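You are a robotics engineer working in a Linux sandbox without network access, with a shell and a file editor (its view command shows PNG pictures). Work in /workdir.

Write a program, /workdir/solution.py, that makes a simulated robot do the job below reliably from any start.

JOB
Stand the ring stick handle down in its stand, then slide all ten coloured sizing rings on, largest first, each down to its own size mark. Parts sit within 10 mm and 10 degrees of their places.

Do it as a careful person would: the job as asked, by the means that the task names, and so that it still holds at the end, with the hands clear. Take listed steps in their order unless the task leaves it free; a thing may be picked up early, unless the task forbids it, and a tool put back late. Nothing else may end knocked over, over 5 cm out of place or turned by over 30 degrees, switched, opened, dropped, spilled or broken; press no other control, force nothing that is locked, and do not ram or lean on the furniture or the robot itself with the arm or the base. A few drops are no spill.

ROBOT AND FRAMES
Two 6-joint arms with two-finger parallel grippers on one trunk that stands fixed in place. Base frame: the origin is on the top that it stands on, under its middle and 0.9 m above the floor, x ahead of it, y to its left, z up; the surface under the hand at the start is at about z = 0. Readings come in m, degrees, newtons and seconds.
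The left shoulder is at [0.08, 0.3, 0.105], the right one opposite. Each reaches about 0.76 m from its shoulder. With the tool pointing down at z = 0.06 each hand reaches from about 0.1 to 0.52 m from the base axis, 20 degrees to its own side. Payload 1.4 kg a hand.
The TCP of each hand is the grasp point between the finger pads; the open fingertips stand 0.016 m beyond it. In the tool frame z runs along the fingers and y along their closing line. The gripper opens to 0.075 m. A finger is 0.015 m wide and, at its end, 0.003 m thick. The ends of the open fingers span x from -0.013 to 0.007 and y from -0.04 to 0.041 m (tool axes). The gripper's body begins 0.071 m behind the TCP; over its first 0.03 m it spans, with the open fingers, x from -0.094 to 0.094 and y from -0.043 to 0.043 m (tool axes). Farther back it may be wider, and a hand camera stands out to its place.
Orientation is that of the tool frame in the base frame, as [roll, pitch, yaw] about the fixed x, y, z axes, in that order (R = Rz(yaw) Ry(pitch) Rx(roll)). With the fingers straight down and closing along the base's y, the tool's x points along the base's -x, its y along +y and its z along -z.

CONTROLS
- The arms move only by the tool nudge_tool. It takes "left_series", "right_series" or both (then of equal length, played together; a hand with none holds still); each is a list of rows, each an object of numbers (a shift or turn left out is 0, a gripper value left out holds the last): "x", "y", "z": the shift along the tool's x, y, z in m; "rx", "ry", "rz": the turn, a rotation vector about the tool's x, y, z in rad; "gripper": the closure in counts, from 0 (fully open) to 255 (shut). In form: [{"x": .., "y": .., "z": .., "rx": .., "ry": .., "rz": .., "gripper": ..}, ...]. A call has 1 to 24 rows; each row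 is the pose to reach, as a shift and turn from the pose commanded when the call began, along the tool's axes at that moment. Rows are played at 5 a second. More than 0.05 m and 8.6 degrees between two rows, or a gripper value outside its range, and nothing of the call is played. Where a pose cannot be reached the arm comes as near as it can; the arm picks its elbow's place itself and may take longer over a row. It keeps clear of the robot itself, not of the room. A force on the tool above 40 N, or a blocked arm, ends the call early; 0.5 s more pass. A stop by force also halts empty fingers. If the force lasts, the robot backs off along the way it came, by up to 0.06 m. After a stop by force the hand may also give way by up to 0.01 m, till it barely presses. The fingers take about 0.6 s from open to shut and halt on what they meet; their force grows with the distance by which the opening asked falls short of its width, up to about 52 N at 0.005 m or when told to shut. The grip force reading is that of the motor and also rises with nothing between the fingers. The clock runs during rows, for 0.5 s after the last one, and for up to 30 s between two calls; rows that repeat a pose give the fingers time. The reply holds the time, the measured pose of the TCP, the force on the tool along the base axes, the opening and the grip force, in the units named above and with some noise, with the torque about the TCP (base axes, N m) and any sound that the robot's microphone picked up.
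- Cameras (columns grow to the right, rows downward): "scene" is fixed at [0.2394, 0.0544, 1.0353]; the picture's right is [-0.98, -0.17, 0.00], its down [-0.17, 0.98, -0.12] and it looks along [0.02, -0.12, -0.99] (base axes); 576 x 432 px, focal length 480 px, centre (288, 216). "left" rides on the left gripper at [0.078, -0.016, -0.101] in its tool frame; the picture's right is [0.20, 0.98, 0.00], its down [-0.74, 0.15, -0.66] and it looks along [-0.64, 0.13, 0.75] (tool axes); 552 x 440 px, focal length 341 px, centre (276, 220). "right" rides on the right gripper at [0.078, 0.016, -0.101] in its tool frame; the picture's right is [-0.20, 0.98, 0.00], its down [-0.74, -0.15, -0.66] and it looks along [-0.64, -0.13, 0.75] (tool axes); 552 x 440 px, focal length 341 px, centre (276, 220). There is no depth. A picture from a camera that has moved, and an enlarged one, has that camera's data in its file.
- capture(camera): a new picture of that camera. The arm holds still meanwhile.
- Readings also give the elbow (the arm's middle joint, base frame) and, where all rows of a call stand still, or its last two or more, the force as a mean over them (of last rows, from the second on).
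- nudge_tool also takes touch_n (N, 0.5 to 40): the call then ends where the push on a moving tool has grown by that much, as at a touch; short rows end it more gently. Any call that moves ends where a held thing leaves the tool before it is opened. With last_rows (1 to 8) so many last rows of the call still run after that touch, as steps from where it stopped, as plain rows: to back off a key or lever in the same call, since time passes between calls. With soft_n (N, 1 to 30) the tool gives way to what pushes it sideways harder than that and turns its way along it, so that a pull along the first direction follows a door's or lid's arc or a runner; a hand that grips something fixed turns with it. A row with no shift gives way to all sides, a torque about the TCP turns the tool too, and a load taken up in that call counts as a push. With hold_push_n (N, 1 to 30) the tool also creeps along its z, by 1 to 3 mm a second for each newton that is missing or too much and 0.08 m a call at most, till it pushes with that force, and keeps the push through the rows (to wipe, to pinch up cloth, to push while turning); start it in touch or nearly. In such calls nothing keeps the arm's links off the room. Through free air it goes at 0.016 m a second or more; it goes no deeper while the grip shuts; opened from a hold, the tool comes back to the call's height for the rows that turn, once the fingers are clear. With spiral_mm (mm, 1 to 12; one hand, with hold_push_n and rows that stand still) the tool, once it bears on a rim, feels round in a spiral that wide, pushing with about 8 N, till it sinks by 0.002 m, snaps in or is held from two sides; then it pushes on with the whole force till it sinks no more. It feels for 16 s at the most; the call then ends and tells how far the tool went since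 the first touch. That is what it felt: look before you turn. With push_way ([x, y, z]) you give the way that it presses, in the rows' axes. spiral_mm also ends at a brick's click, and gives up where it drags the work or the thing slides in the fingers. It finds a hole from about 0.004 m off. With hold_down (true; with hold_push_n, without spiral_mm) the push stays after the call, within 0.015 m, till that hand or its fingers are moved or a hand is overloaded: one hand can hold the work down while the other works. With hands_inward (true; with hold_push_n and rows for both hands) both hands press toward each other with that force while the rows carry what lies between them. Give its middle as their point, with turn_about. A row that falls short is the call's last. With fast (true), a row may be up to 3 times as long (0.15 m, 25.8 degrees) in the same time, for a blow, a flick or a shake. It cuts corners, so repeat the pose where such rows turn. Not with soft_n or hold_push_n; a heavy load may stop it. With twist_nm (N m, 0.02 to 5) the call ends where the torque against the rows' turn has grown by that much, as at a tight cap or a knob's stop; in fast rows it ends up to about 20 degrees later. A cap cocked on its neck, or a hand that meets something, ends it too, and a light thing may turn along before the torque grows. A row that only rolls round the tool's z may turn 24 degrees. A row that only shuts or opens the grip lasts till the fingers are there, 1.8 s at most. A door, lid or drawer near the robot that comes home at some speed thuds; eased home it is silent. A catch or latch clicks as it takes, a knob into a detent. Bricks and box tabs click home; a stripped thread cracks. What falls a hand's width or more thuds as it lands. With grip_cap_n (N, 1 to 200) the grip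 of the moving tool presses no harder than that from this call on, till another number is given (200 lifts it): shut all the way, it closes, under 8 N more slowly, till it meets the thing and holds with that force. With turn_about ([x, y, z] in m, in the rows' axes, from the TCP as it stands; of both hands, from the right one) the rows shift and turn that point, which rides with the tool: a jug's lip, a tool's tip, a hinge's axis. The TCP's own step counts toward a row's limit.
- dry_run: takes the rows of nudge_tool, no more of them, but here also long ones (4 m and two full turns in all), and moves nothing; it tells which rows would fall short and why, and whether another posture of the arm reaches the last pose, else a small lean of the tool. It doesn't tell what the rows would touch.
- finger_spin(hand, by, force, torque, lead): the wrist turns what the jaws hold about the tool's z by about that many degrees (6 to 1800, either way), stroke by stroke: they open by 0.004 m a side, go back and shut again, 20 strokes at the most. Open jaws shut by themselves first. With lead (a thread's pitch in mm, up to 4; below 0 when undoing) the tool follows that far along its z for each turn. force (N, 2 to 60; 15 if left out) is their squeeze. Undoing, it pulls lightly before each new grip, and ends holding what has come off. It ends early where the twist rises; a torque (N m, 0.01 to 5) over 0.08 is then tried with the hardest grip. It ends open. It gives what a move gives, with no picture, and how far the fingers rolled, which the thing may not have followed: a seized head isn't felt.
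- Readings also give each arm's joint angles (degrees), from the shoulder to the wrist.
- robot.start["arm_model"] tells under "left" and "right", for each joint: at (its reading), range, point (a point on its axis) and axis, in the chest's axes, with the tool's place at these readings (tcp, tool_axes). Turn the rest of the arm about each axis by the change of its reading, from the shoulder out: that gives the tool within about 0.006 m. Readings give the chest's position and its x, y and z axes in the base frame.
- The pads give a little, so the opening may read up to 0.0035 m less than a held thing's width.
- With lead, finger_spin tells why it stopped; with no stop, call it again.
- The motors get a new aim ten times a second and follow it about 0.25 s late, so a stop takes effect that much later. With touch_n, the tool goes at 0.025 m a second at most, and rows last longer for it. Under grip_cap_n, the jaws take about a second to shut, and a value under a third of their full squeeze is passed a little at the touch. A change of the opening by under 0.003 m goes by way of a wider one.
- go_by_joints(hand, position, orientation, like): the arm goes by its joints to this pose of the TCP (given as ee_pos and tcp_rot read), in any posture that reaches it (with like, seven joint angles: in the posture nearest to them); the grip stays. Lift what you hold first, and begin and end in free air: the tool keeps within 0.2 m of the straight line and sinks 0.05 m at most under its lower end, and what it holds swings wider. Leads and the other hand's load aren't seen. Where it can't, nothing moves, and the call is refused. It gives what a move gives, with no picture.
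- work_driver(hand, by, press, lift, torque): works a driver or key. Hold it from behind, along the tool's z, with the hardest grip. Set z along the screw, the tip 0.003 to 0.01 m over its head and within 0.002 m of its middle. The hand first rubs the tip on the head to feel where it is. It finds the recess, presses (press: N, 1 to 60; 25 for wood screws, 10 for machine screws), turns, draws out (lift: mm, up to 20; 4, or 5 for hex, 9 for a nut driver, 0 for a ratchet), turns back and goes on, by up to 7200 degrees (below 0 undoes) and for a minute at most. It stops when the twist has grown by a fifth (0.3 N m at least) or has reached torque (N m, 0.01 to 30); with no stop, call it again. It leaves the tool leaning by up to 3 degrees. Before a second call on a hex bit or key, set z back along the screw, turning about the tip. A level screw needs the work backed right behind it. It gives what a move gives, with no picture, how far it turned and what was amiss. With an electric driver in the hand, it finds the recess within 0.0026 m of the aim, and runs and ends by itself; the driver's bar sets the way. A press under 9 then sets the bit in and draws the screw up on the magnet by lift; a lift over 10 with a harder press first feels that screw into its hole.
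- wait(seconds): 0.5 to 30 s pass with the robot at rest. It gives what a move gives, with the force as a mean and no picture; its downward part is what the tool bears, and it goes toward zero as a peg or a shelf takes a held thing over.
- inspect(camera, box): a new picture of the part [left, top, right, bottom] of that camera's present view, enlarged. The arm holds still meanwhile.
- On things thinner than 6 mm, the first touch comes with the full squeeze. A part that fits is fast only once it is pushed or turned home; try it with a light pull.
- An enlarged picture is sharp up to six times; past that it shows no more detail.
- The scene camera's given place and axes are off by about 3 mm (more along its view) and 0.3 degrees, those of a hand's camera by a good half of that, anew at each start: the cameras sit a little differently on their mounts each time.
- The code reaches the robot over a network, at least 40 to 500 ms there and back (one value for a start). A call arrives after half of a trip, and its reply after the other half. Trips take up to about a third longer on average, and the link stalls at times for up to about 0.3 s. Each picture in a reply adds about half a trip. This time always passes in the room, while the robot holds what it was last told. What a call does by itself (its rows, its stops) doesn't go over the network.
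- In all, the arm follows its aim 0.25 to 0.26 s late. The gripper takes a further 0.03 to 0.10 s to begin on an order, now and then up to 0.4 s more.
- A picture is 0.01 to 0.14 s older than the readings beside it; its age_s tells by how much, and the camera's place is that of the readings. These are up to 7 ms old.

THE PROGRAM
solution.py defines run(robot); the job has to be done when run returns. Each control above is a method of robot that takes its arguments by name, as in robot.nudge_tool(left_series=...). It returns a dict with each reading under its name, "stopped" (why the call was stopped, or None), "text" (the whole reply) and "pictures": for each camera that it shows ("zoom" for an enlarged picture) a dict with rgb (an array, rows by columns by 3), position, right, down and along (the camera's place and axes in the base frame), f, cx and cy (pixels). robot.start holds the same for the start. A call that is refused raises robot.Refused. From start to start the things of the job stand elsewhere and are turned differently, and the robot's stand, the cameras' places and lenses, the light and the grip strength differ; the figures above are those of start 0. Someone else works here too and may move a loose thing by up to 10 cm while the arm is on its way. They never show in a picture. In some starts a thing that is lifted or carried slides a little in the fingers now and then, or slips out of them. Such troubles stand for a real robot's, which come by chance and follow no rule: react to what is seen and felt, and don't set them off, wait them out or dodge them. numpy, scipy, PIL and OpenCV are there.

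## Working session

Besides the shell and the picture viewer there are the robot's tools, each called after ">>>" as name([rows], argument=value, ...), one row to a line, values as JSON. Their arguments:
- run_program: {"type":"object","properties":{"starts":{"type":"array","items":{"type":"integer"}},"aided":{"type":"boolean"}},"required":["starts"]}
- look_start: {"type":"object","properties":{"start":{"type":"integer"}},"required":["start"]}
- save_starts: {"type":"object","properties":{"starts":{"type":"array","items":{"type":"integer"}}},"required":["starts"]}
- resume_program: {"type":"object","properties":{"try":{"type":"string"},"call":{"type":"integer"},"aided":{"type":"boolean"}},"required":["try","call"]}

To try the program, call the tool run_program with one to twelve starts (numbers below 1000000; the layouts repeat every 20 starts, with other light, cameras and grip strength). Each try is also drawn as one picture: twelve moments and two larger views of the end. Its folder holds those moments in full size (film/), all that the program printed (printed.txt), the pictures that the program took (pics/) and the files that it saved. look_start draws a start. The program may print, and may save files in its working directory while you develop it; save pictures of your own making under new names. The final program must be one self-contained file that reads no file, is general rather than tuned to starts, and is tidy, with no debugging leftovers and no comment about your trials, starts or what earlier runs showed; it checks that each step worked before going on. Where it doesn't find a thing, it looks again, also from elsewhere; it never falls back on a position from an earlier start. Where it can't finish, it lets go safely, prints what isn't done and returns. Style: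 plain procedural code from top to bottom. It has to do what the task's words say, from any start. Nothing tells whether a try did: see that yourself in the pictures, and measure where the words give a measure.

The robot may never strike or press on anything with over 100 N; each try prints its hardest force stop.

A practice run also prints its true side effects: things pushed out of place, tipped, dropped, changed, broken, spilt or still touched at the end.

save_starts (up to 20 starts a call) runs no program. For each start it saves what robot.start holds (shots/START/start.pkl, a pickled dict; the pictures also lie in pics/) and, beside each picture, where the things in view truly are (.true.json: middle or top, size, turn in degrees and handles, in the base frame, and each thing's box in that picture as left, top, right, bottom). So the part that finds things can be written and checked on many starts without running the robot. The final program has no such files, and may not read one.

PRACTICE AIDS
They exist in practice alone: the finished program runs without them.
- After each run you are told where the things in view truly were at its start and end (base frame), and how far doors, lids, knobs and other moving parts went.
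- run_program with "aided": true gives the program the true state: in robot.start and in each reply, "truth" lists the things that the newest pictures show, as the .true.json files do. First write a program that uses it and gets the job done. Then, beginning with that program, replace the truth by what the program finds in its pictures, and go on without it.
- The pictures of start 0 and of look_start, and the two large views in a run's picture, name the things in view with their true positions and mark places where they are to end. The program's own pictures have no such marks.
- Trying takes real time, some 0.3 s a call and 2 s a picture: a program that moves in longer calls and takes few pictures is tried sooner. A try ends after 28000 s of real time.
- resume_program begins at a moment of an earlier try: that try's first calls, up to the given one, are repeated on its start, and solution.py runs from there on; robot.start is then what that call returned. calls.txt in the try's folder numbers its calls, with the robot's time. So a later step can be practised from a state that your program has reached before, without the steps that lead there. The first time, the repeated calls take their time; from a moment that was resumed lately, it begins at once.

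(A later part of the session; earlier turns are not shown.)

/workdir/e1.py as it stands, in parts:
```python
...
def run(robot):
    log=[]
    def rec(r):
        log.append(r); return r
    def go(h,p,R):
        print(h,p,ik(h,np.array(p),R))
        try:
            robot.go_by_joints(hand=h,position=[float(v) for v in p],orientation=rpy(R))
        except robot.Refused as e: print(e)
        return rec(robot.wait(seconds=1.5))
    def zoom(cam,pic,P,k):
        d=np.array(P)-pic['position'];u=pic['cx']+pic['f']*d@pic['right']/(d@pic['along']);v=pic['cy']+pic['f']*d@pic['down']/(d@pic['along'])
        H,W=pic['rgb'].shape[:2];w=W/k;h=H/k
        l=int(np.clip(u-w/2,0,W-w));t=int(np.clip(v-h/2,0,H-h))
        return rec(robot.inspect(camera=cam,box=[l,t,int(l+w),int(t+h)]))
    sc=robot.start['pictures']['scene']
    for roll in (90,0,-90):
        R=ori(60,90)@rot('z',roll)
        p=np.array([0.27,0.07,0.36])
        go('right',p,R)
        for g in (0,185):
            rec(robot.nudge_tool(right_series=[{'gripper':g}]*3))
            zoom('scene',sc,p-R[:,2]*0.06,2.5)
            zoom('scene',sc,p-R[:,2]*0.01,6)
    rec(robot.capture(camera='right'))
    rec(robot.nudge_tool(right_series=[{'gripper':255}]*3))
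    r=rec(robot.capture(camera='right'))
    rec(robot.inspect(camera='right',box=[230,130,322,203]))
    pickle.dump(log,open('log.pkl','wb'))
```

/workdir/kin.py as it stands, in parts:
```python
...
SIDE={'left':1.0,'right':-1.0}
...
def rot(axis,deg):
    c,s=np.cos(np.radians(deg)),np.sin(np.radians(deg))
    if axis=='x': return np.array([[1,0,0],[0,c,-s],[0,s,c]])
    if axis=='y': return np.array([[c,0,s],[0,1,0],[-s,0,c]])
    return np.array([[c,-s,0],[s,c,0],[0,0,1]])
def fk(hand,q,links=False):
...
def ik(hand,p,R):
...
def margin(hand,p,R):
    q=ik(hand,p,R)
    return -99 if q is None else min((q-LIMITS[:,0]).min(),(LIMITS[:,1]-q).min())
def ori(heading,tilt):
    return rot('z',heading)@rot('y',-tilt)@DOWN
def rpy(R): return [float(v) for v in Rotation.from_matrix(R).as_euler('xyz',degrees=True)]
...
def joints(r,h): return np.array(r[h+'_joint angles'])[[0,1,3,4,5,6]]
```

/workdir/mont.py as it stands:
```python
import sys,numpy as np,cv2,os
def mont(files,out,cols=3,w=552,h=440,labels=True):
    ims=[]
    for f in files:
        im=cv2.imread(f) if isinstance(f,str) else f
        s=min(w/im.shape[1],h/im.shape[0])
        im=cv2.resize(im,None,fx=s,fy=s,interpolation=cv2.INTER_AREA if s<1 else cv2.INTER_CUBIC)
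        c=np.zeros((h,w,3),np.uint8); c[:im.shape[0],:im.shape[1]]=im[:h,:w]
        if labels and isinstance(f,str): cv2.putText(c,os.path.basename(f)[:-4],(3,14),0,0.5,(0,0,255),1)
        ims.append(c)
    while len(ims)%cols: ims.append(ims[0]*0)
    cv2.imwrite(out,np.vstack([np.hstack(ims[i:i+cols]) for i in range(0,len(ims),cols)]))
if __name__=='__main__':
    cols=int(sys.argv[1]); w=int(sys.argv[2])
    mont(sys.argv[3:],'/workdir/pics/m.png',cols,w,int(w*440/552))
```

View /workdir/pics/m.png

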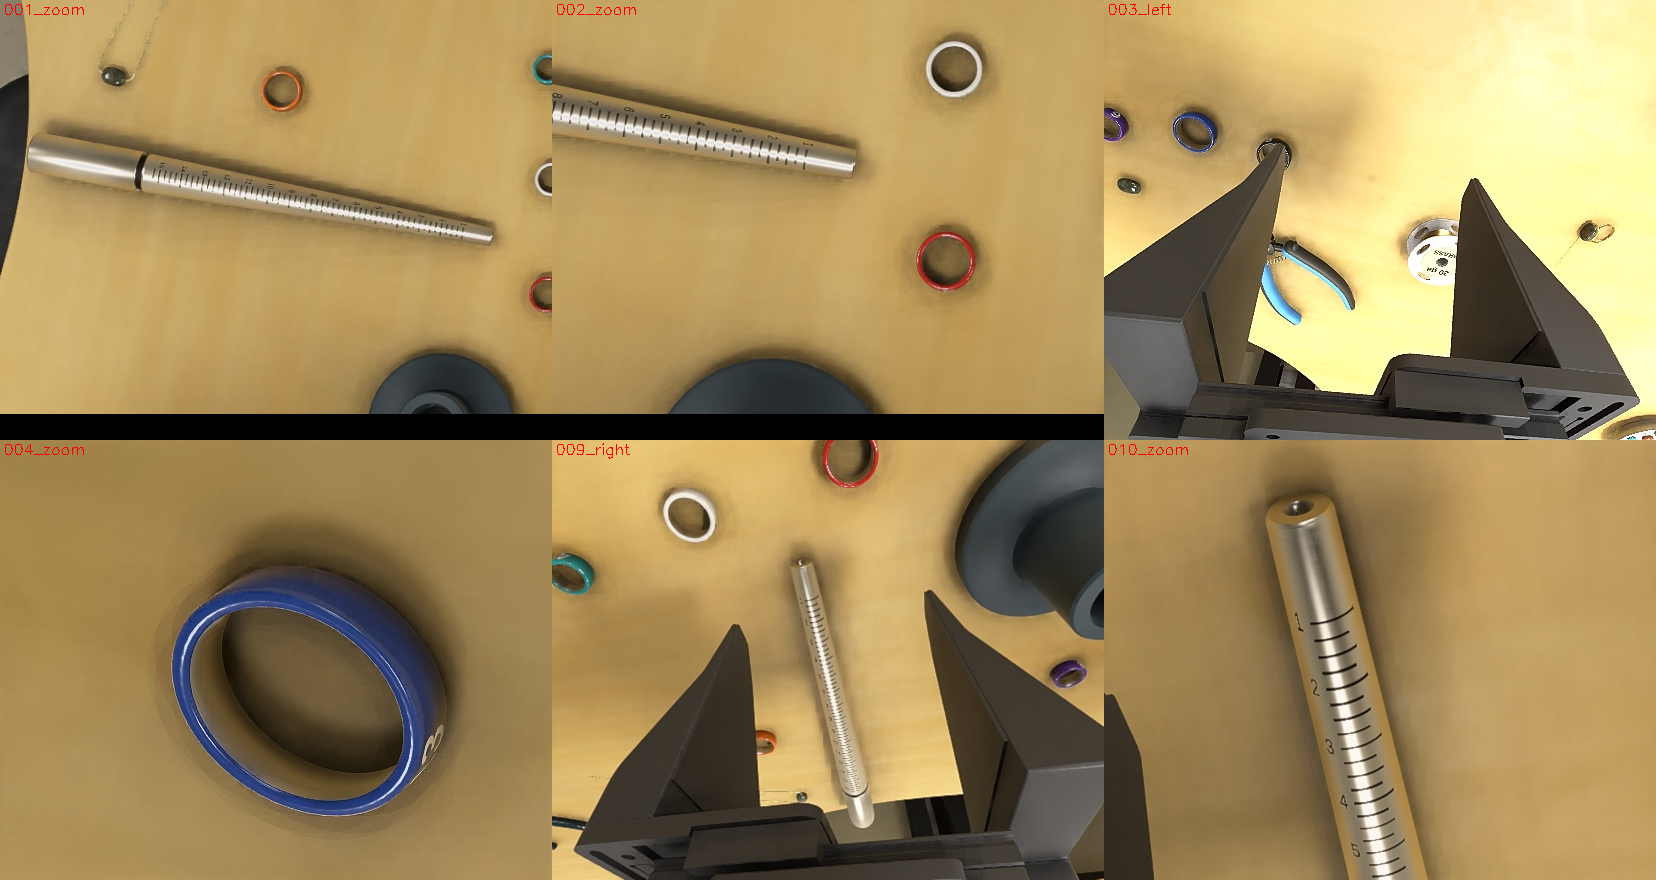

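```bash
cd /workdir; python3 mont.py 3 552 runs/003_start0/pics/0{08,17,27,09,18,28,29,31,32}*.png
```

```text
(no output)
```

View /workdir/pics/m.png

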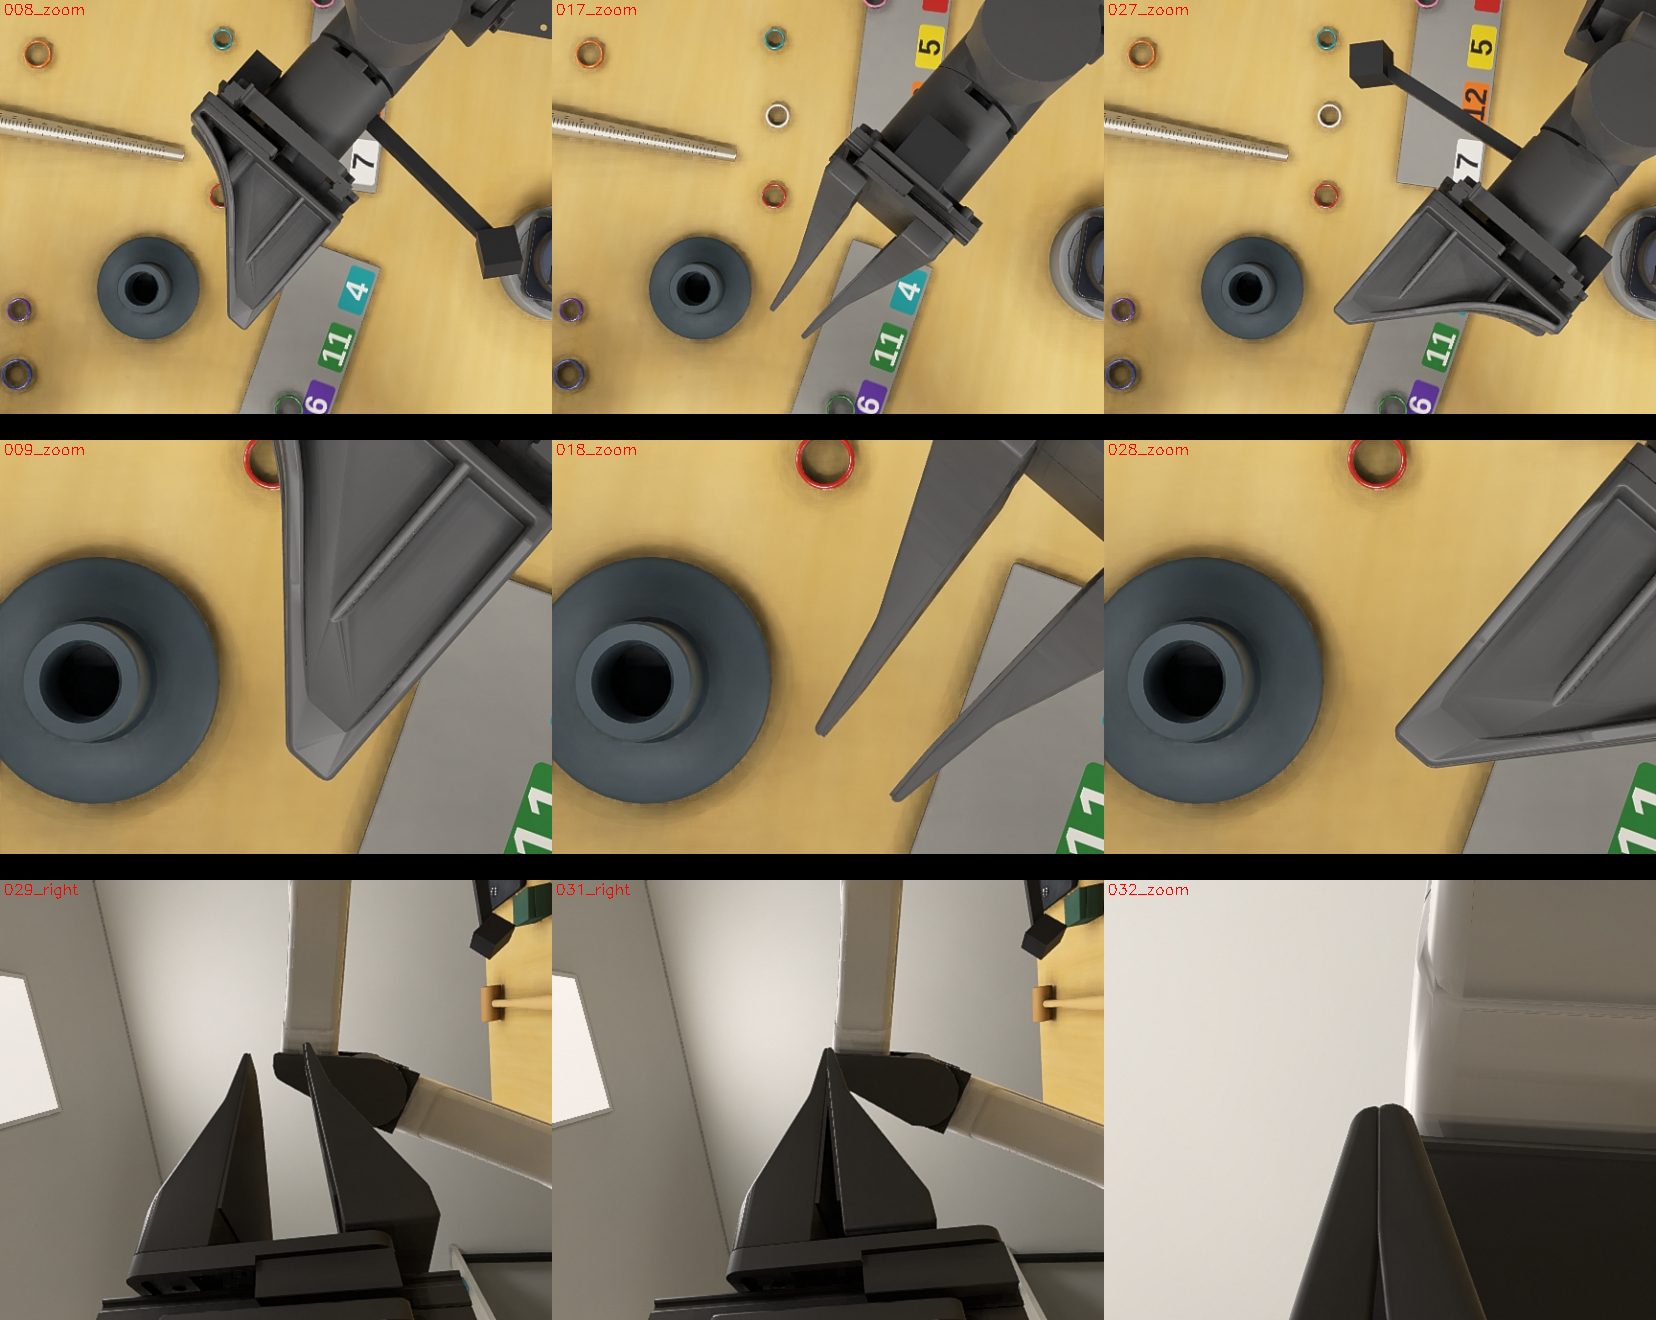

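```bash
cd /workdir; cat > t.py <<'EOF'
from kin import *
import pickle,cv2,json
np.set_printoptions(precision=4,suppress=True,linewidth=150)
log=pickle.load(open('runs/003_start0/log.pkl','rb'))
def proj(pic,P):
    d=P-pic['position'];z=d@pic['along'];return pic['cx']+pic['f']*(d@pic['right'])/z,pic['cy']+pic['f']*(d@pic['down'])/z
for i,r in enumerate(log):
    if 'right_ee_pos' in r and 'clock' in r['text']: print(i,r['right_ee_pos'],joints(r,'right'),r['right_width'],r['right_grip_force'],r['right_force'])
print(log[2].keys())
outs=[]
for (a,b,xr,zr,s,step) in ((4,5,(-0.12,0.12),(-0.2,0.04),3500,0.02),(4,6,(-0.05,0.03),(-0.05,0.03),10500,0.005)):
    p,R=fk('right',joints(log[a],'right'));pic=log[b]['pictures']['zoom']
    xs=np.arange(xr[0],xr[1],1/s);zs=np.arange(zr[0],zr[1],1/s)
    X,Z=np.meshgrid(xs,zs);P=p+X[...,None]*R[:,0]+Z[...,None]*R[:,2]+np.array([0,0,0.011])
    u,v=proj(pic,P);im=cv2.remap(pic['rgb'][...,::-1],u.astype('f4')-.5,v.astype('f4')-.5,cv2.INTER_CUBIC)
    for x in np.arange(xr[0],xr[1],step):
        k=int((x-xr[0])*s);cv2.line(im,(k,0),(k,2000),(0,255,0),1);cv2.putText(im,'%d'%round(x*1e3),(k,12),0,0.4,(0,0,255))
    for z in np.arange(zr[0],zr[1],step):
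        k=int((z-zr[0])*s);cv2.line(im,(0,k),(2000,k),(0,255,0),1);cv2.putText(im,'%d'%round(z*1e3),(0,k),0,0.4,(0,0,255))
    outs.append(im[:840,:840])
cv2.imwrite('pics/m.png',np.hstack(outs))
EOF
python3 t.py
```

```text
0 [0.2703, 0.0698, 0.3621] [ 50.9 -18.5 120.3 -11.6  80.9  89.2] 0.0748 0.0 [1.7, 0.3, 4.2]
1 [0.2703, 0.0698, 0.3619] [ 50.9 -18.5 120.4 -11.6  80.9  89.2] 0.0748 0.0 [0.0, 0.8, 2.5]
4 [0.2706, 0.0697, 0.3617] [ 50.9 -18.5 120.4 -11.6  80.9  89.2] 0.0213 0.0 [0.6, 1.3, 2.7]
7 [0.2699, 0.0681, 0.3576] [ 60.2 -18.7 112.   -3.4  89.9   1. ] 0.0213 0.0 [0.3, -5.0, -4.1]
8 [0.2699, 0.0684, 0.3574] [ 60.3 -18.7 111.9  -3.4  90.    0.8] 0.0748 0.2 [0.1, -3.1, -3.4]
11 [0.2698, 0.0685, 0.3577] [ 60.3 -18.7 111.9  -3.3  90.    0.8] 0.0202 0.1 [-0.7, -3.0, -3.4]
14 [0.2703, 0.0679, 0.3659] [ 69.9 -18.7 120.2 -11.8  99.6 -89.1] 0.0202 0.0 [1.6, -0.2, 3.0]
15 [0.2707, 0.0674, 0.3657] [ 70.  -18.7 120.2 -11.8  99.9 -89.2] 0.0752 0.0 [1.0, -1.1, 3.0]
18 [0.2706, 0.0677, 0.3655] [ 70.  -18.7 120.5 -12.3  99.8 -89.3] 0.0212 0.1 [0.6, 0.2, 4.2]
22 [0.2706, 0.0681, 0.3651] [ 70.  -18.7 120.5 -12.3  99.8 -89.4] 0.0 39.5 [0.4, -0.5, 2.0]
dict_keys(['stopped', 'text', '2.50 times; it has an f, cx and cy of its own', 'truth', 'pictures'])
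```

View /workdir/pics/m.png

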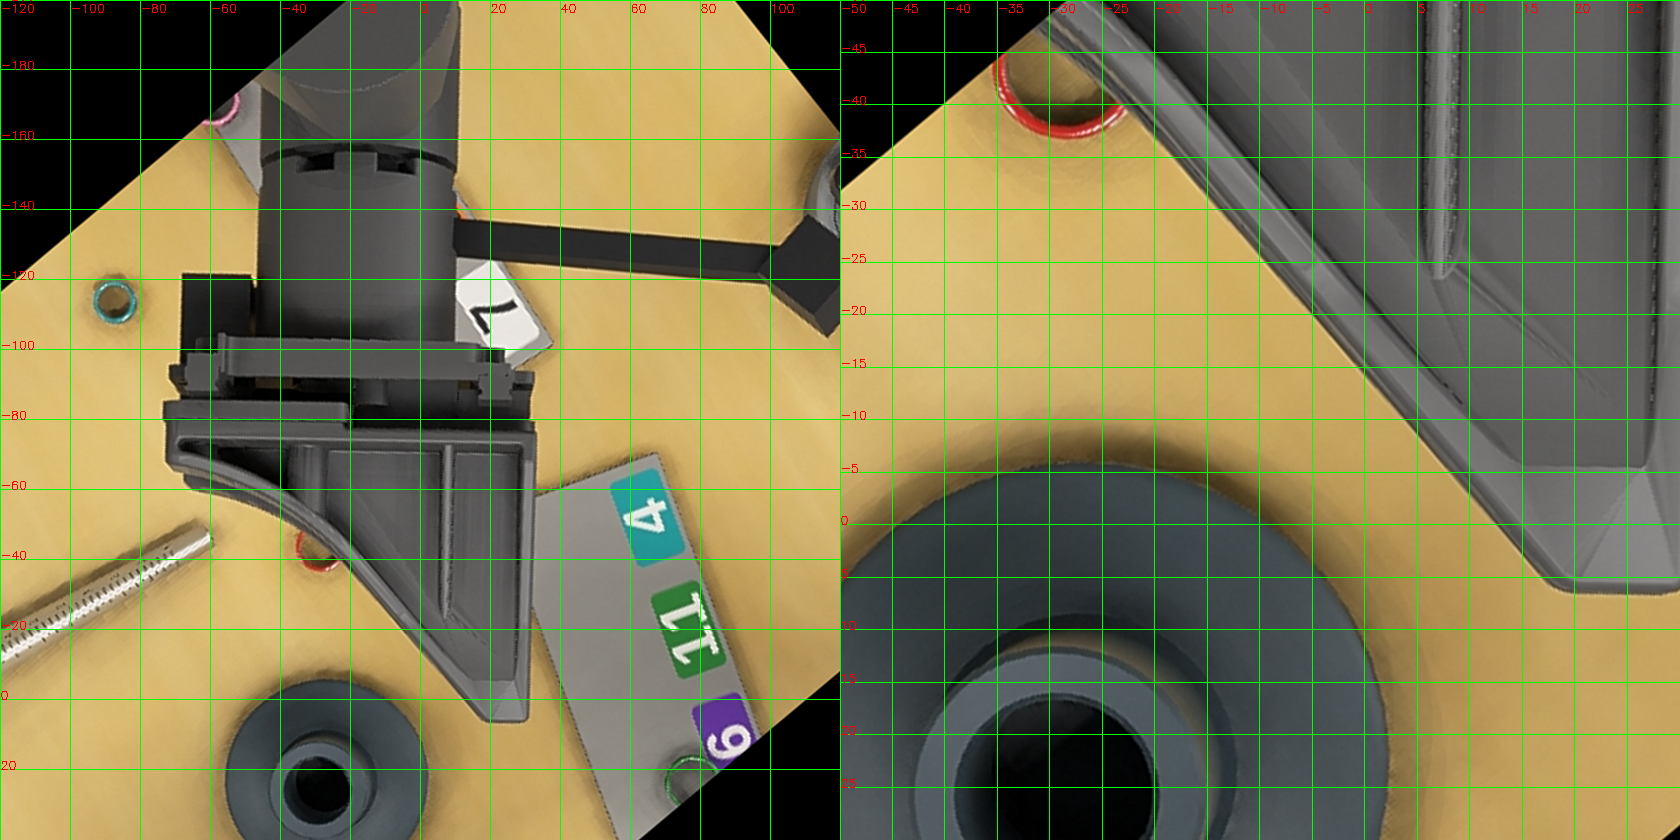

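View /workdir/runs/003_start0/film.png

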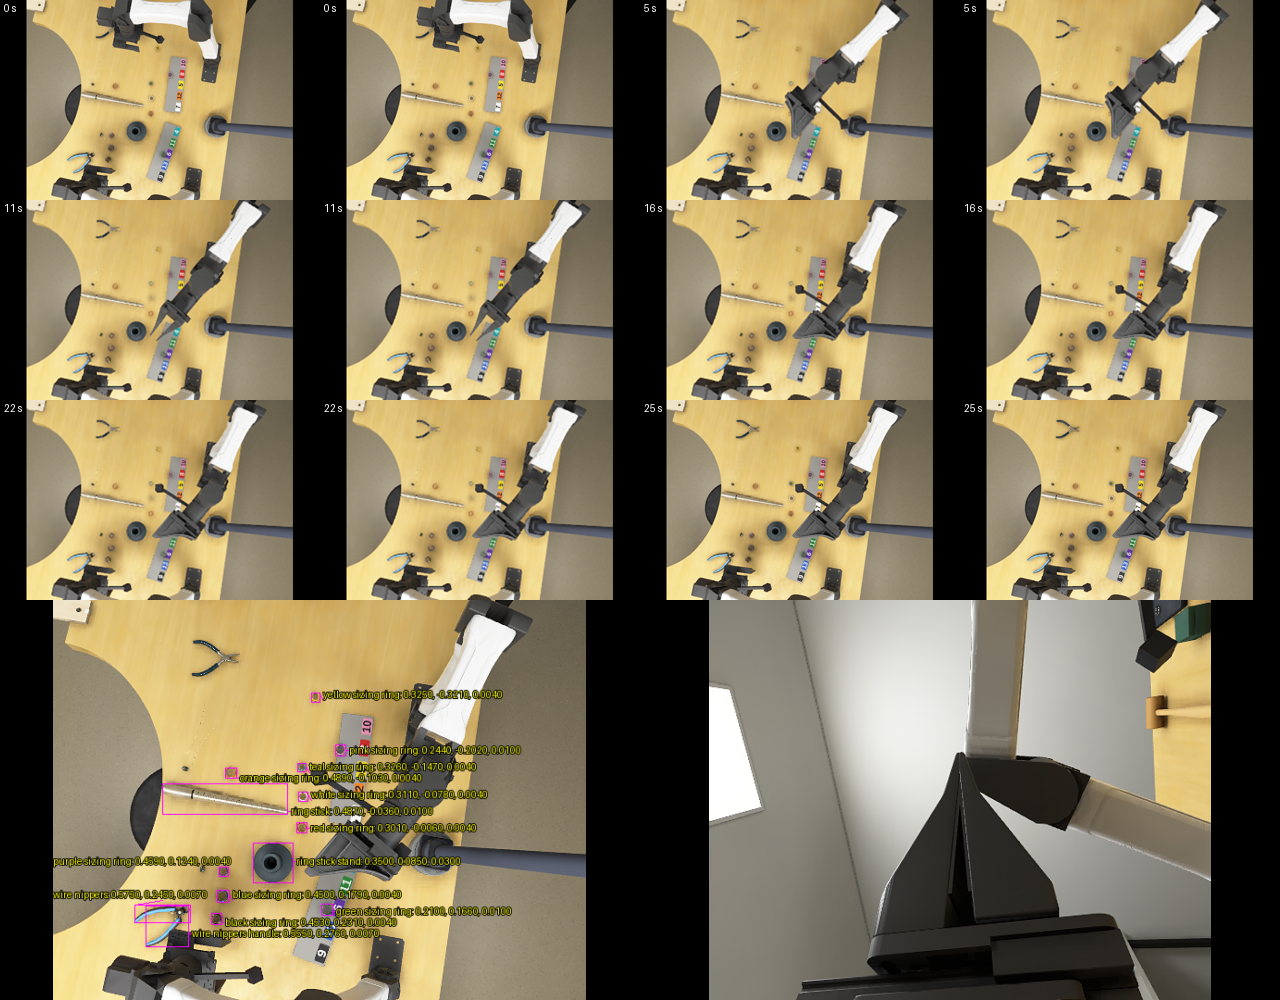

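```bash
cd /workdir; cat > e1.py <<'EOF'
import pickle,warnings
warnings.simplefilter('ignore')
def run(robot):
    log=[]; cmd={}
    def rec(r,**k):
        r=dict(r);r.update(k);log.append(r); return r
    def jmove(h,q):
        q0=cmd[h]; n=1
        while True:
            ps=[fk(h,q0+(q-q0)*t) for t in np.linspace(0,1,n+1)]
            if all(np.linalg.norm(a[0]-b[0])<0.045 and Rotation.from_matrix(a[1].T@b[1]).magnitude()<0.14 for a,b in zip(ps,ps[1:])): break
            n+=1
        ps+=[ps[-1]]*3
        for k in range(0,len(ps)-1,24):
            p0,R0=ps[k]
            rows=[dict(zip(('x','y','z','rx','ry','rz'),map(float,np.r_[R0.T@(p-p0),Rotation.from_matrix(R0.T@R).as_rotvec()]))) for p,R in ps[k+1:k+25]]
            r=robot.nudge_tool(**{h+'_series':rows})
            if r['stopped']: print(r['stopped'])
        cmd[h]=q
        return r
    PARK=np.array([-85,-25,95,80,90,0.])
    for h in SIDE:
        q=np.array([0,10,75,75,90,0.]);p,R=fk(h,q)
        robot.go_by_joints(hand=h,position=list(map(float,p)),orientation=rpy(R));cmd[h]=q
        jmove(h,PARK)
    rec(robot.capture(camera='scene'),kind='scene')
    for j in range(3):
        for i in range(3):
            rec(robot.inspect(camera='scene',box=[i*192,j*144,i*192+192,j*144+144]),kind='tile')
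    rng=np.random.default_rng(1)
    for h in SIDE:
        n=0
        jmove(h,np.array([0,-10,85,80,90,0.]))
        while n<NP:
            az=rng.uniform(5,75);d=rng.uniform(0.15,0.5);z=rng.uniform(0.12,0.3);tilt=rng.uniform(-10,40)
            p=np.array([0.06+d*np.cos(np.radians(az)),SIDE[h]*(0.3-d*np.sin(np.radians(az))),z])
            R=ori(-SIDE[h]*az+rng.uniform(-50,50),tilt)@rot('x',rng.uniform(-20,20))
            if n%4==3: R=R@rot('z',rng.uniform(-90,90))
            if margin(h,p,R)<4 or np.hypot(p[0],p[1])<0.27 or p[0]<0.18: continue
            C=p+R@[0.078,0,-0.1];al=R@[-0.64,0.13*SIDE[h],0.75]
            T=np.array([t['centre'] for t in log[0]['truth'] if 'sizing' in t['name']]) if isinstance(log[0]['truth'],list) else np.array([t['centre'] for t in log[0]['truth']['things'] if 'sizing' in t['name']])
            if (((T-C)@al/np.linalg.norm(T-C,axis=1))>0.84).sum()<4: continue
            q=ik(h,p,R); r=jmove(h,q); c=robot.capture(camera=h)
            rec(r,kind='view',hand=h,cmd=q,pictures=c['pictures'],truth=c['truth']);n+=1
        jmove(h,np.array([0,-10,85,80,90,0.]))
        jmove(h,PARK)
    pickle.dump(log[:40],open('log.pkl','wb'))
    pickle.dump(log[40:],open('log2.pkl','wb'))
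NP=30
EOF
cat kin.py e1.py > solution.py
```

```text
(no output)
```

>>> run_program(starts=[0,1,7], aided=true)

```text
start 0: the program ran to its end; ended at 193 s after 140 calls; force stops 0; side effects: none; picture: runs/004_start0/film.png
truly, at the start (base frame, m): ring stick stand middle [0.35, 0.085, 0.03], turned -100.0 degrees; ring stick middle [0.487, -0.036, 0.01], turned 90.0 degrees; black sizing ring middle [0.453, 0.231, 0.004], turned 115.0 degrees; blue sizing ring middle [0.45, 0.179, 0.004], turned 158.0 degrees; purple sizing ring middle [0.459, 0.124, 0.004], turned 56.0 degrees; green sizing ring middle [0.21, 0.166, 0.01], turned 33.0 degrees; teal sizing ring middle [0.326, -0.147, 0.004], turned 75.0 degrees; white sizing ring middle [0.311, -0.078, 0.004], turned 143.0 degrees; orange sizing ring middle [0.489, -0.103, 0.004], turned 159.0 degrees; yellow sizing ring middle [0.325, -0.321, 0.004], turned 13.0 degrees; red sizing ring middle [0.301, -0.006, 0.004], turned -164.0 degrees; pink sizing ring middle [0.244, -0.202, 0.01], turned -164.0 degrees; brass wire spool middle [0.502, 0.37, 0.011], turned -90.0 degrees; wire nippers handle middle [0.555, 0.276, 0.007], turned to 20.0 degrees (shut 20.0, open 0.0); wire nippers middle [0.575, 0.245, 0.007], turned -142.0 degrees; wrapped bead ring middle [0.455, 0.487, 0.004], turned -90.0 degrees
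truly, at the end (base frame, m): ring stick stand middle [0.35, 0.085, 0.03], turned -100.0 degrees; ring stick middle [0.487, -0.036, 0.01], turned 90.0 degrees; black sizing ring middle [0.453, 0.231, 0.004], turned 115.0 degrees; blue sizing ring middle [0.45, 0.179, 0.004], turned 158.0 degrees; purple sizing ring middle [0.459, 0.124, 0.004], turned 56.0 degrees; green sizing ring middle [0.21, 0.166, 0.01], turned 33.0 degrees; teal sizing ring middle [0.326, -0.147, 0.004], turned 75.0 degrees; white sizing ring middle [0.311, -0.078, 0.004], turned 143.0 degrees; orange sizing ring middle [0.489, -0.103, 0.004], turned 159.0 degrees; yellow sizing ring middle [0.325, -0.321, 0.004], turned 13.0 degrees; red sizing ring middle [0.301, -0.006, 0.004], turned -164.0 degrees; pink sizing ring middle [0.244, -0.202, 0.01], turned -164.0 degrees; ring size board middle [0.21, 0.155, 0.003], turned -100.0 degrees
truly, parts that move: wire nippers handle turns from 20 (shut) to 0 (open) degrees: 20 at the start, 20 to 20 on the way, 20 at the end; chain-nose pliers handle turns from 34 (shut) to 0 (open) degrees: 34 at the start, 34 to 34 on the way, 34 at the end; green ring box lid turns from 0 (shut) to 95 (open) degrees: -0 at the start, -0 to -0 on the way, -0 at the end

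start 1: the program ran to its end; ended at 185 s after 140 calls; force stops 0; side effects: none; picture: runs/004_start1/film.png
truly, at the start (base frame, m): ring stick stand middle [0.337, 0.033, 0.03], turned -141.0 degrees; ring stick middle [0.487, -0.136, 0.01], turned 90.0 degrees; black sizing ring middle [0.311, 0.224, 0.004], turned -36.0 degrees; blue sizing ring middle [0.367, 0.146, 0.004], turned -41.0 degrees; purple sizing ring middle [0.526, -0.02, 0.004], turned 155.0 degrees; green sizing ring middle [0.387, -0.083, 0.004], turned 68.0 degrees; teal sizing ring middle [0.297, -0.177, 0.004], turned 148.0 degrees; white sizing ring middle [0.232, -0.283, 0.01], turned -8.0 degrees; orange sizing ring middle [0.379, -0.187, 0.004], turned 128.0 degrees; yellow sizing ring middle [0.228, -0.02, 0.01], turned -62.0 degrees; red sizing ring middle [0.395, -0.335, 0.004], turned 21.0 degrees; pink sizing ring middle [0.292, -0.096, 0.004], turned 70.0 degrees; brass wire spool middle [0.502, 0.27, 0.011], turned -90.0 degrees; wrapped bead ring middle [0.455, 0.387, 0.004], turned -90.0 degrees; steel bench block middle [0.33, 0.4, 0.01], turned -82.0 degrees; brass wire middle [0.575, -0.28, 0.001]
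truly, at the end (base frame, m): ring stick stand middle [0.337, 0.033, 0.03], turned -141.0 degrees; ring stick middle [0.487, -0.136, 0.01], turned 90.0 degrees; black sizing ring middle [0.311, 0.224, 0.004], turned -36.0 degrees; blue sizing ring middle [0.367, 0.146, 0.004], turned -41.0 degrees; purple sizing ring middle [0.526, -0.02, 0.004], turned 155.0 degrees; green sizing ring middle [0.387, -0.083, 0.004], turned 68.0 degrees; teal sizing ring middle [0.297, -0.177, 0.004], turned 148.0 degrees; white sizing ring middle [0.232, -0.283, 0.01], turned -8.0 degrees; orange sizing ring middle [0.379, -0.187, 0.004], turned 128.0 degrees; yellow sizing ring middle [0.228, -0.02, 0.01], turned -62.0 degrees; red sizing ring middle [0.395, -0.335, 0.004], turned 21.0 degrees; pink sizing ring middle [0.292, -0.096, 0.004], turned 70.0 degrees; rawhide mallet middle [0.263, 0.591, 0.019], turned 86.0 degrees; steel bench block middle [0.33, 0.4, 0.01], turned -82.0 degrees; ring size board middle [0.21, -0.23, 0.003], turned -85.0 degrees; green ring box lid middle [0.42, 0.54, 0.032], turned to -0.0 degrees (shut 0.0, open 95.0)
truly, parts that move: chain-nose pliers handle turns from 34 (shut) to 0 (open) degrees: 34 at the start, 34 to 34 on the way, 34 at the end; green ring box lid turns from 0 (shut) to 95 (open) degrees: -0 at the start, -0 to -0 on the way, -0 at the end; wire nippers handle turns from 20 (shut) to 0 (open) degrees: 20 at the start, 20 to 20 on the way, 20 at the end

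start 7: the program ran to its end; ended at 222 s after 140 calls; force stops 0; side effects: none; picture: runs/004_start7/film.png
truly, at the start (base frame, m): ring stick stand middle [0.347, 0.084, 0.03], turned -137.0 degrees; ring stick middle [0.437, -0.086, 0.01], turned 90.0 degrees; black sizing ring middle [0.152, 0.222, 0.01], turned 81.0 degrees; blue sizing ring middle [0.356, 0.2, 0.004], turned -87.0 degrees; purple sizing ring middle [0.379, -0.011, 0.004], turned 15.0 degrees; green sizing ring middle [0.335, 0.31, 0.004], turned -21.0 degrees; teal sizing ring middle [0.318, -0.031, 0.004], turned 157.0 degrees; white sizing ring middle [0.294, 0.176, 0.004], turned -171.0 degrees; orange sizing ring middle [0.268, -0.14, 0.004], turned 118.0 degrees; yellow sizing ring middle [0.349, -0.194, 0.004], turned -83.0 degrees; red sizing ring middle [0.36, -0.284, 0.004], turned -45.0 degrees; pink sizing ring middle [0.248, -0.357, 0.004], turned -118.0 degrees; brass wire spool middle [0.452, 0.32, 0.011], turned -90.0 degrees; wire nippers handle middle [0.505, 0.226, 0.007], turned to 20.0 degrees (shut 20.0, open 0.0); wrapped bead ring middle [0.405, 0.437, 0.004], turned -90.0 degrees; wire tail middle [0.431, 0.428, 0.0], turned -90.0 degrees
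truly, at the end (base frame, m): ring stick stand middle [0.347, 0.084, 0.03], turned -137.0 degrees; ring stick middle [0.437, -0.086, 0.01], turned 90.0 degrees; black sizing ring middle [0.152, 0.222, 0.01], turned 81.0 degrees; blue sizing ring middle [0.356, 0.2, 0.004], turned -87.0 degrees; purple sizing ring middle [0.379, -0.011, 0.004], turned 15.0 degrees; green sizing ring middle [0.335, 0.31, 0.004], turned -21.0 degrees; teal sizing ring middle [0.318, -0.031, 0.004], turned 157.0 degrees; white sizing ring middle [0.294, 0.176, 0.004], turned -171.0 degrees; orange sizing ring middle [0.268, -0.14, 0.004], turned 118.0 degrees; yellow sizing ring middle [0.349, -0.194, 0.004], turned -83.0 degrees; red sizing ring middle [0.36, -0.284, 0.004], turned -45.0 degrees; pink sizing ring middle [0.248, -0.357, 0.004], turned -118.0 degrees; steel bench block middle [0.28, 0.45, 0.01], turned -82.0 degrees; rawhide mallet middle [0.213, 0.641, 0.019], turned 86.0 degrees; bench brush middle [0.291, -0.662, 0.008], turned 5.0 degrees; ring size board middle [0.176, -0.215, 0.003], turned -90.0 degrees
truly, parts that move: wire nippers handle turns from 20 (shut) to 0 (open) degrees: 20 at the start, 20 to 20 on the way, 20 at the end; chain-nose pliers handle turns from 34 (shut) to 0 (open) degrees: 34 at the start, 34 to 34 on the way, 34 at the end; green ring box lid turns from 0 (shut) to 95 (open) degrees: -0 at the start, -0 to -0 on the way, -0 at the end
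```

```bash
cd /workdir; ls -la runs/004*; df -h . | tail -1
```

```text
runs/004_start0:
total 51604
drwxr-xr-x 4 agent agent     4096 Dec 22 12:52 .
drwxr-xr-x 7 agent agent     4096 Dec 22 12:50 ..
-rw-r--r-- 1 agent agent     2823 Jan  1  1970 calls.txt
drwxr-xr-x 2 agent agent     4096 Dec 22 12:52 film
-rw-r--r-- 1 agent agent  1309941 Jan  1  1970 film.png
-rw-r--r-- 1 agent agent 29495011 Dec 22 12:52 log.pkl
-rw-r--r-- 1 agent agent 22004388 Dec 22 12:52 log2.pkl
drwxr-xr-x 2 agent agent     4096 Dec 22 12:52 pics
-rw-r--r-- 1 agent agent        0 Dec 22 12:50 printed.txt
-rw-r--r-- 1 agent agent     4500 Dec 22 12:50 solution.py

runs/004_start1:
total 51624
drwxr-xr-x 4 agent agent     4096 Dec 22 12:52 .
drwxr-xr-x 7 agent agent     4096 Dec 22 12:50 ..
-rw-r--r-- 1 agent agent     2818 Jan  1  1970 calls.txt
drwxr-xr-x 2 agent agent     4096 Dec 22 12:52 film
-rw-r--r-- 1 agent agent  1327662 Jan  1  1970 film.png
-rw-r--r-- 1 agent agent 29498543 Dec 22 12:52 log.pkl
-rw-r--r-- 1 agent agent 22003085 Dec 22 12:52 log2.pkl
drwxr-xr-x 2 agent agent     4096 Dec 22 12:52 pics
-rw-r--r-- 1 agent agent        0 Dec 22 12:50 printed.txt
-rw-r--r-- 1 agent agent     4500 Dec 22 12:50 solution.py

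runs/004_start7:
total 51608
drwxr-xr-x 4 agent agent     4096 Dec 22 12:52 .
drwxr-xr-x 7 agent agent     4096 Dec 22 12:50 ..
-rw-r--r-- 1 agent agent     2835 Jan  1  1970 calls.txt
drwxr-xr-x 2 agent agent     4096 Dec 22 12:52 film
-rw-r--r-- 1 agent agent  1308323 Jan  1  1970 film.png
-rw-r--r-- 1 agent agent 29497334 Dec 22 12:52 log.pkl
-rw-r--r-- 1 agent agent 22003873 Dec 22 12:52 log2.pkl
drwxr-xr-x 2 agent agent     4096 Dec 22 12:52 pics
-rw-r--r-- 1 agent agent        0 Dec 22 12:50 printed.txt
-rw-r--r-- 1 agent agent     4500 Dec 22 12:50 solution.py
/dev/vda        252G  1.7G   80G   2% /
```

```bash
cd /workdir; cat > t.py <<'EOF'
from kin import *
import pickle,cv2,json
from scipy.optimize import least_squares
np.set_printoptions(precision=2,suppress=True,linewidth=170)
def things(r): return r['truth'] if isinstance(r['truth'],list) else r['truth']['things']
for st in (0,1,7):
    log=pickle.load(open(f'runs/004_start{st}/log.pkl','rb'))+pickle.load(open(f'runs/004_start{st}/log2.pkl','rb'))
    for h in SIDE:
        V=[]
        for r in log:
            if r['kind']=='view' and r['hand']==h:
                pic=r['pictures'][h]
                T=[(t['centre'],t['box']) for t in things(r) if 'sizing' in t['name'] and 'box' in t and t['box'][0]>1 and t['box'][1]>1 and t['box'][2]<550 and t['box'][3]<438] if 0 else None
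                V.append(r)
        if st==0 and h=='left': print(things(V[0])[:3])
        E=np.array([joints(r,h)-r['cmd'] for r in V]);print(st,h,'track',E.mean(0),E.std(0),abs(E).max(0))
        if st==0 and h=='left':
            for a,b in zip(V,V[1:]): print(b['cmd'],np.sign(b['cmd']-a['cmd']),joints(b,h)-b['cmd'])
EOF
python3 t.py
```

```text
[{'name': 'ring stick stand', 'centre': [0.35, 0.085, 0.03], 'size': [0.09, 0.09, 0.06], 'yaw': -100.0, 'tilt': 0, 'foot_top_z': [0.0, 0.06]}, {'name': 'ring stick', 'centre': [0.487, -0.036, 0.01], 'size': [0.025, 0.025, 0.29], 'yaw': 90.0, 'tilt': 92, 'foot_top_z': [-0.009, 0.029]}, {'name': 'black sizing ring', 'centre': [0.453, 0.231, 0.004], 'size': [0.023, 0.023, 0.008], 'yaw': 115.0, 'tilt': 0, 'foot_top_z': [0.0, 0.008]}]
0 left track [ 0.06  0.2  -0.11  0.01  0.16 -0.05] [0.29 0.66 0.98 0.89 0.92 0.86] [0.54 1.29 1.52 1.48 1.46 1.24]
[  4.36  -8.48 107.46  59.29  59.62 -24.31] [-1. -1.  1. -1. -1. -1.] [ 0.54  1.08 -1.16  0.91  1.38  1.11]
[ -5.64 -14.22 111.06  73.19  67.31 -19.49] [-1. -1.  1.  1.  1.  1.] [ 0.34  0.92 -0.76 -1.09 -0.91 -0.91]
[ 48.   -22.7  120.64  81.43  91.56 -61.74] [ 1. -1.  1.  1.  1. -1.] [-0.1   0.7  -1.04 -0.63 -0.96  0.94]
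[ 60.21  29.12  69.16  83.87 106.09 -19.7 ] [ 1.  1. -1.  1.  1.  1.] [-0.21 -0.12  0.14 -0.37 -0.89 -1.  ]
[ 28.25   7.71  90.64  65.78  60.74 -32.62] [-1. -1.  1. -1. -1. -1.] [ 0.35  1.29 -1.24  1.02  1.46  0.82]
[ 38.09  -5.5  103.05  69.95  81.51 -15.03] [ 1. -1.  1.  1.  1.  1.] [-0.49  0.7  -0.95 -0.45 -0.81 -1.07]
[ 20.15  -8.13 108.18  59.81  55.95  31.94] [-1. -1.  1. -1. -1.  1.] [ 0.15  0.93 -0.68  0.79  1.25 -0.74]
[ -5.05 -12.81 104.43  79.93  69.14 -25.85] [-1. -1. -1.  1.  1. -1.] [-0.25  0.71  1.47 -0.83 -0.94  0.65]
[ 51.07 -15.37 110.06  83.99 104.95  -1.73] [ 1. -1.  1.  1.  1.  1.] [-0.17  0.67 -0.86 -0.99 -0.95 -0.97]
[33.61 26.66 69.71 78.47 77.66 39.05] [-1.  1. -1. -1. -1.  1.] [ 0.19 -1.16  0.79  0.53  1.04 -0.95]
[ 43.63 -42.73 120.95  67.92  90.34 -29.4 ] [ 1. -1.  1. -1.  1. -1.] [-0.53 -0.07 -0.85  1.18 -0.84  0.6 ]
[38.43 12.58 83.45 80.91 77.36 -9.68] [-1.  1. -1.  1. -1.  1.] [ 0.27 -0.38  0.95 -0.61  1.04 -0.92]
[ 27.03   0.12  78.83  77.12  71.4  -43.94] [-1. -1. -1. -1. -1. -1.] [0.07 0.98 0.37 1.48 0.8  0.54]
[ 16.85  -5.01 102.81  78.11  68.24 -27.79] [-1. -1.  1.  1. -1.  1.] [ 0.35  0.91 -1.11  0.39  0.86 -0.81]
[ 11.56 -42.99 136.76  53.68  82.44 -62.07] [-1. -1.  1. -1.  1. -1.] [ 0.14  0.39 -1.06  1.12 -0.74  0.77]
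[  5.29   1.76  86.79  79.94  75.82 -20.07] [-1.  1. -1.  1. -1.  1.] [ 0.31 -0.66  1.51 -0.94  1.08 -0.73]
[ 14.07 -26.74 128.88  49.91  66.87 -46.97] [ 1. -1.  1. -1. -1. -1.] [-0.37  0.34 -0.68  0.79  0.93  0.97]
[54.89 10.94 76.95 66.39 94.19 38.49] [ 1.  1. -1.  1.  1.  1.] [-0.09 -0.54  0.85 -0.79 -0.69 -0.99]
[ 41.46  -4.58  84.52  83.74 101.97 -58.21] [-1. -1.  1.  1.  1. -1.] [ 0.14  0.48 -0.42 -0.94 -1.07  0.91]
[ 33.09 -33.88 126.92  46.42  98.36  -8.51] [-1. -1.  1. -1. -1.  1.] [ 0.51  0.08 -0.92  1.28  0.74 -0.89]
[ 14.41 -15.02 101.78  72.58  87.81 -12.58] [-1.  1. -1.  1. -1. -1.] [ 0.09 -0.68  1.52 -1.08  0.59  0.88]
[ 42.6   -6.35 108.94  59.37  86.15 -11.01] [ 1.  1.  1. -1. -1.  1.] [ 0.   -0.25 -1.14  0.63  0.65  0.21]
[ 39.97 -20.7   89.64  83.33  94.33 -49.26] [-1. -1. -1.  1.  1. -1.] [ 0.43  0.4   0.56 -0.83 -0.83  0.76]
[ 32.25   6.86  88.48  70.62  89.21 -28.77] [-1.  1. -1. -1. -1.  1.] [ 0.35  0.04  1.02  0.58  0.69 -0.83]
[ 20.88   4.63  92.67  60.55  88.89 -21.26] [-1. -1.  1. -1. -1.  1.] [ 0.02  1.27 -1.07  1.25  0.71 -0.84]
[46.95 20.03 73.92 81.51 91.81 17.27] [ 1.  1. -1.  1.  1.  1.] [-0.05 -0.53  0.68 -0.81 -0.71 -0.87]
[ -7.31 -33.4  133.97  63.04  54.05   3.2 ] [-1. -1.  1. -1. -1. -1.] [-0.09 -0.1  -0.67  0.96  1.05  0.6 ]
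[ 47.38 -11.89 112.65  80.15 106.03  14.62] [ 1.  1. -1.  1.  1.  1.] [-0.28 -0.41  1.15 -0.95 -0.93 -0.72]
[  8.92  -9.46 109.86  79.83  71.75 -51.44] [-1.  1. -1. -1. -1. -1.] [ 0.38 -0.74  1.24 -0.73  1.05  1.24]
0 right track [ 0.13 -0.18  0.06  0.14  0.21  0.16] [0.49 0.62 1.   0.74 0.99 0.83] [0.92 1.44 2.12 1.09 1.46 1.27]
1 left track [ 0.11 -0.41  0.42  0.15  0.05  0.09] [0.39 0.67 1.08 0.69 0.77 0.85] [0.73 1.4  1.86 1.23 1.15 1.16]
1 right track [-0.09 -0.    0.02  0.03 -0.02  0.03] [0.48 0.69 0.91 0.83 0.82 0.93] [0.82 1.28 1.24 1.21 1.21 1.23]
7 left track [ 0.01 -0.04  0.08  0.11  0.14  0.07] [0.47 0.82 0.94 0.84 0.92 0.71] [0.85 1.86 1.6  1.39 1.47 1.3 ]
7 right track [-0.02 -0.09  0.14 -0.03  0.05  0.05] [0.38 0.74 1.03 0.72 0.91 0.64] [0.71 1.31 1.45 1.36 1.32 1.05]
```

```bash
cd /workdir; cat > dev.py <<'EOF'
import pickle,numpy as np,cv2,glob,json,os
np.set_printoptions(precision=3,suppress=True,linewidth=170)
def load(d):
    log=[]
    for f in sorted(glob.glob(d+'/log*.pkl')): log+=pickle.load(open(f,'rb'))
    return log
def loadpic(f):
    p=json.load(open(f[:-4]+'.json'))
    p={k:(np.array(v) if isinstance(v,list) else v) for k,v in p.items()}
    p['rgb']=cv2.imread(f)[...,::-1].copy(); return p
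def proj(pic,P):
    d=np.asarray(P)-pic['position'];z=d@pic['along'];return np.stack([pic['cx']+pic['f']*(d@pic['right'])/z,pic['cy']+pic['f']*(d@pic['down'])/z],-1)
NAMES='blue orange green pink black red white purple yellow teal'.split()
def truerings(log):
    out={}
    for r in log:
        for t in r.get('truth',[]):
            if 'sizing' in t['name']: out.setdefault(t['name'].split()[0],np.array(t['centre']))
    return out
EOF
cat > t.py <<'EOF'
from dev import *
rows=[]
for st in (0,1,7):
    log=load(f'runs/004_start{st}');T=truerings(log);row=[]
    for n in NAMES:
        for r in log:
            if r['kind']=='tile':
                p=r['pictures']['zoom'];u,v=proj(p,T[n])
                if 0<=u<576 and 0<=v<432:
                    row.append(cv2.resize(cv2.getRectSubPix(p['rgb'],(80,80),(u,v)),None,fx=2,fy=2,interpolation=cv2.INTER_CUBIC))
    rows.append(np.hstack(row))
    v=[r['pictures'][r['hand']]['rgb'] for r in log if r['kind']=='view']
    rows.append(np.hstack([cv2.resize(v[i],(400,319),interpolation=cv2.INTER_AREA) for i in (0,9,33,44)]))
cv2.imwrite('pics/m.png',np.vstack(rows)[...,::-1])
EOF
python3 t.py
```

```text
(no output)
```

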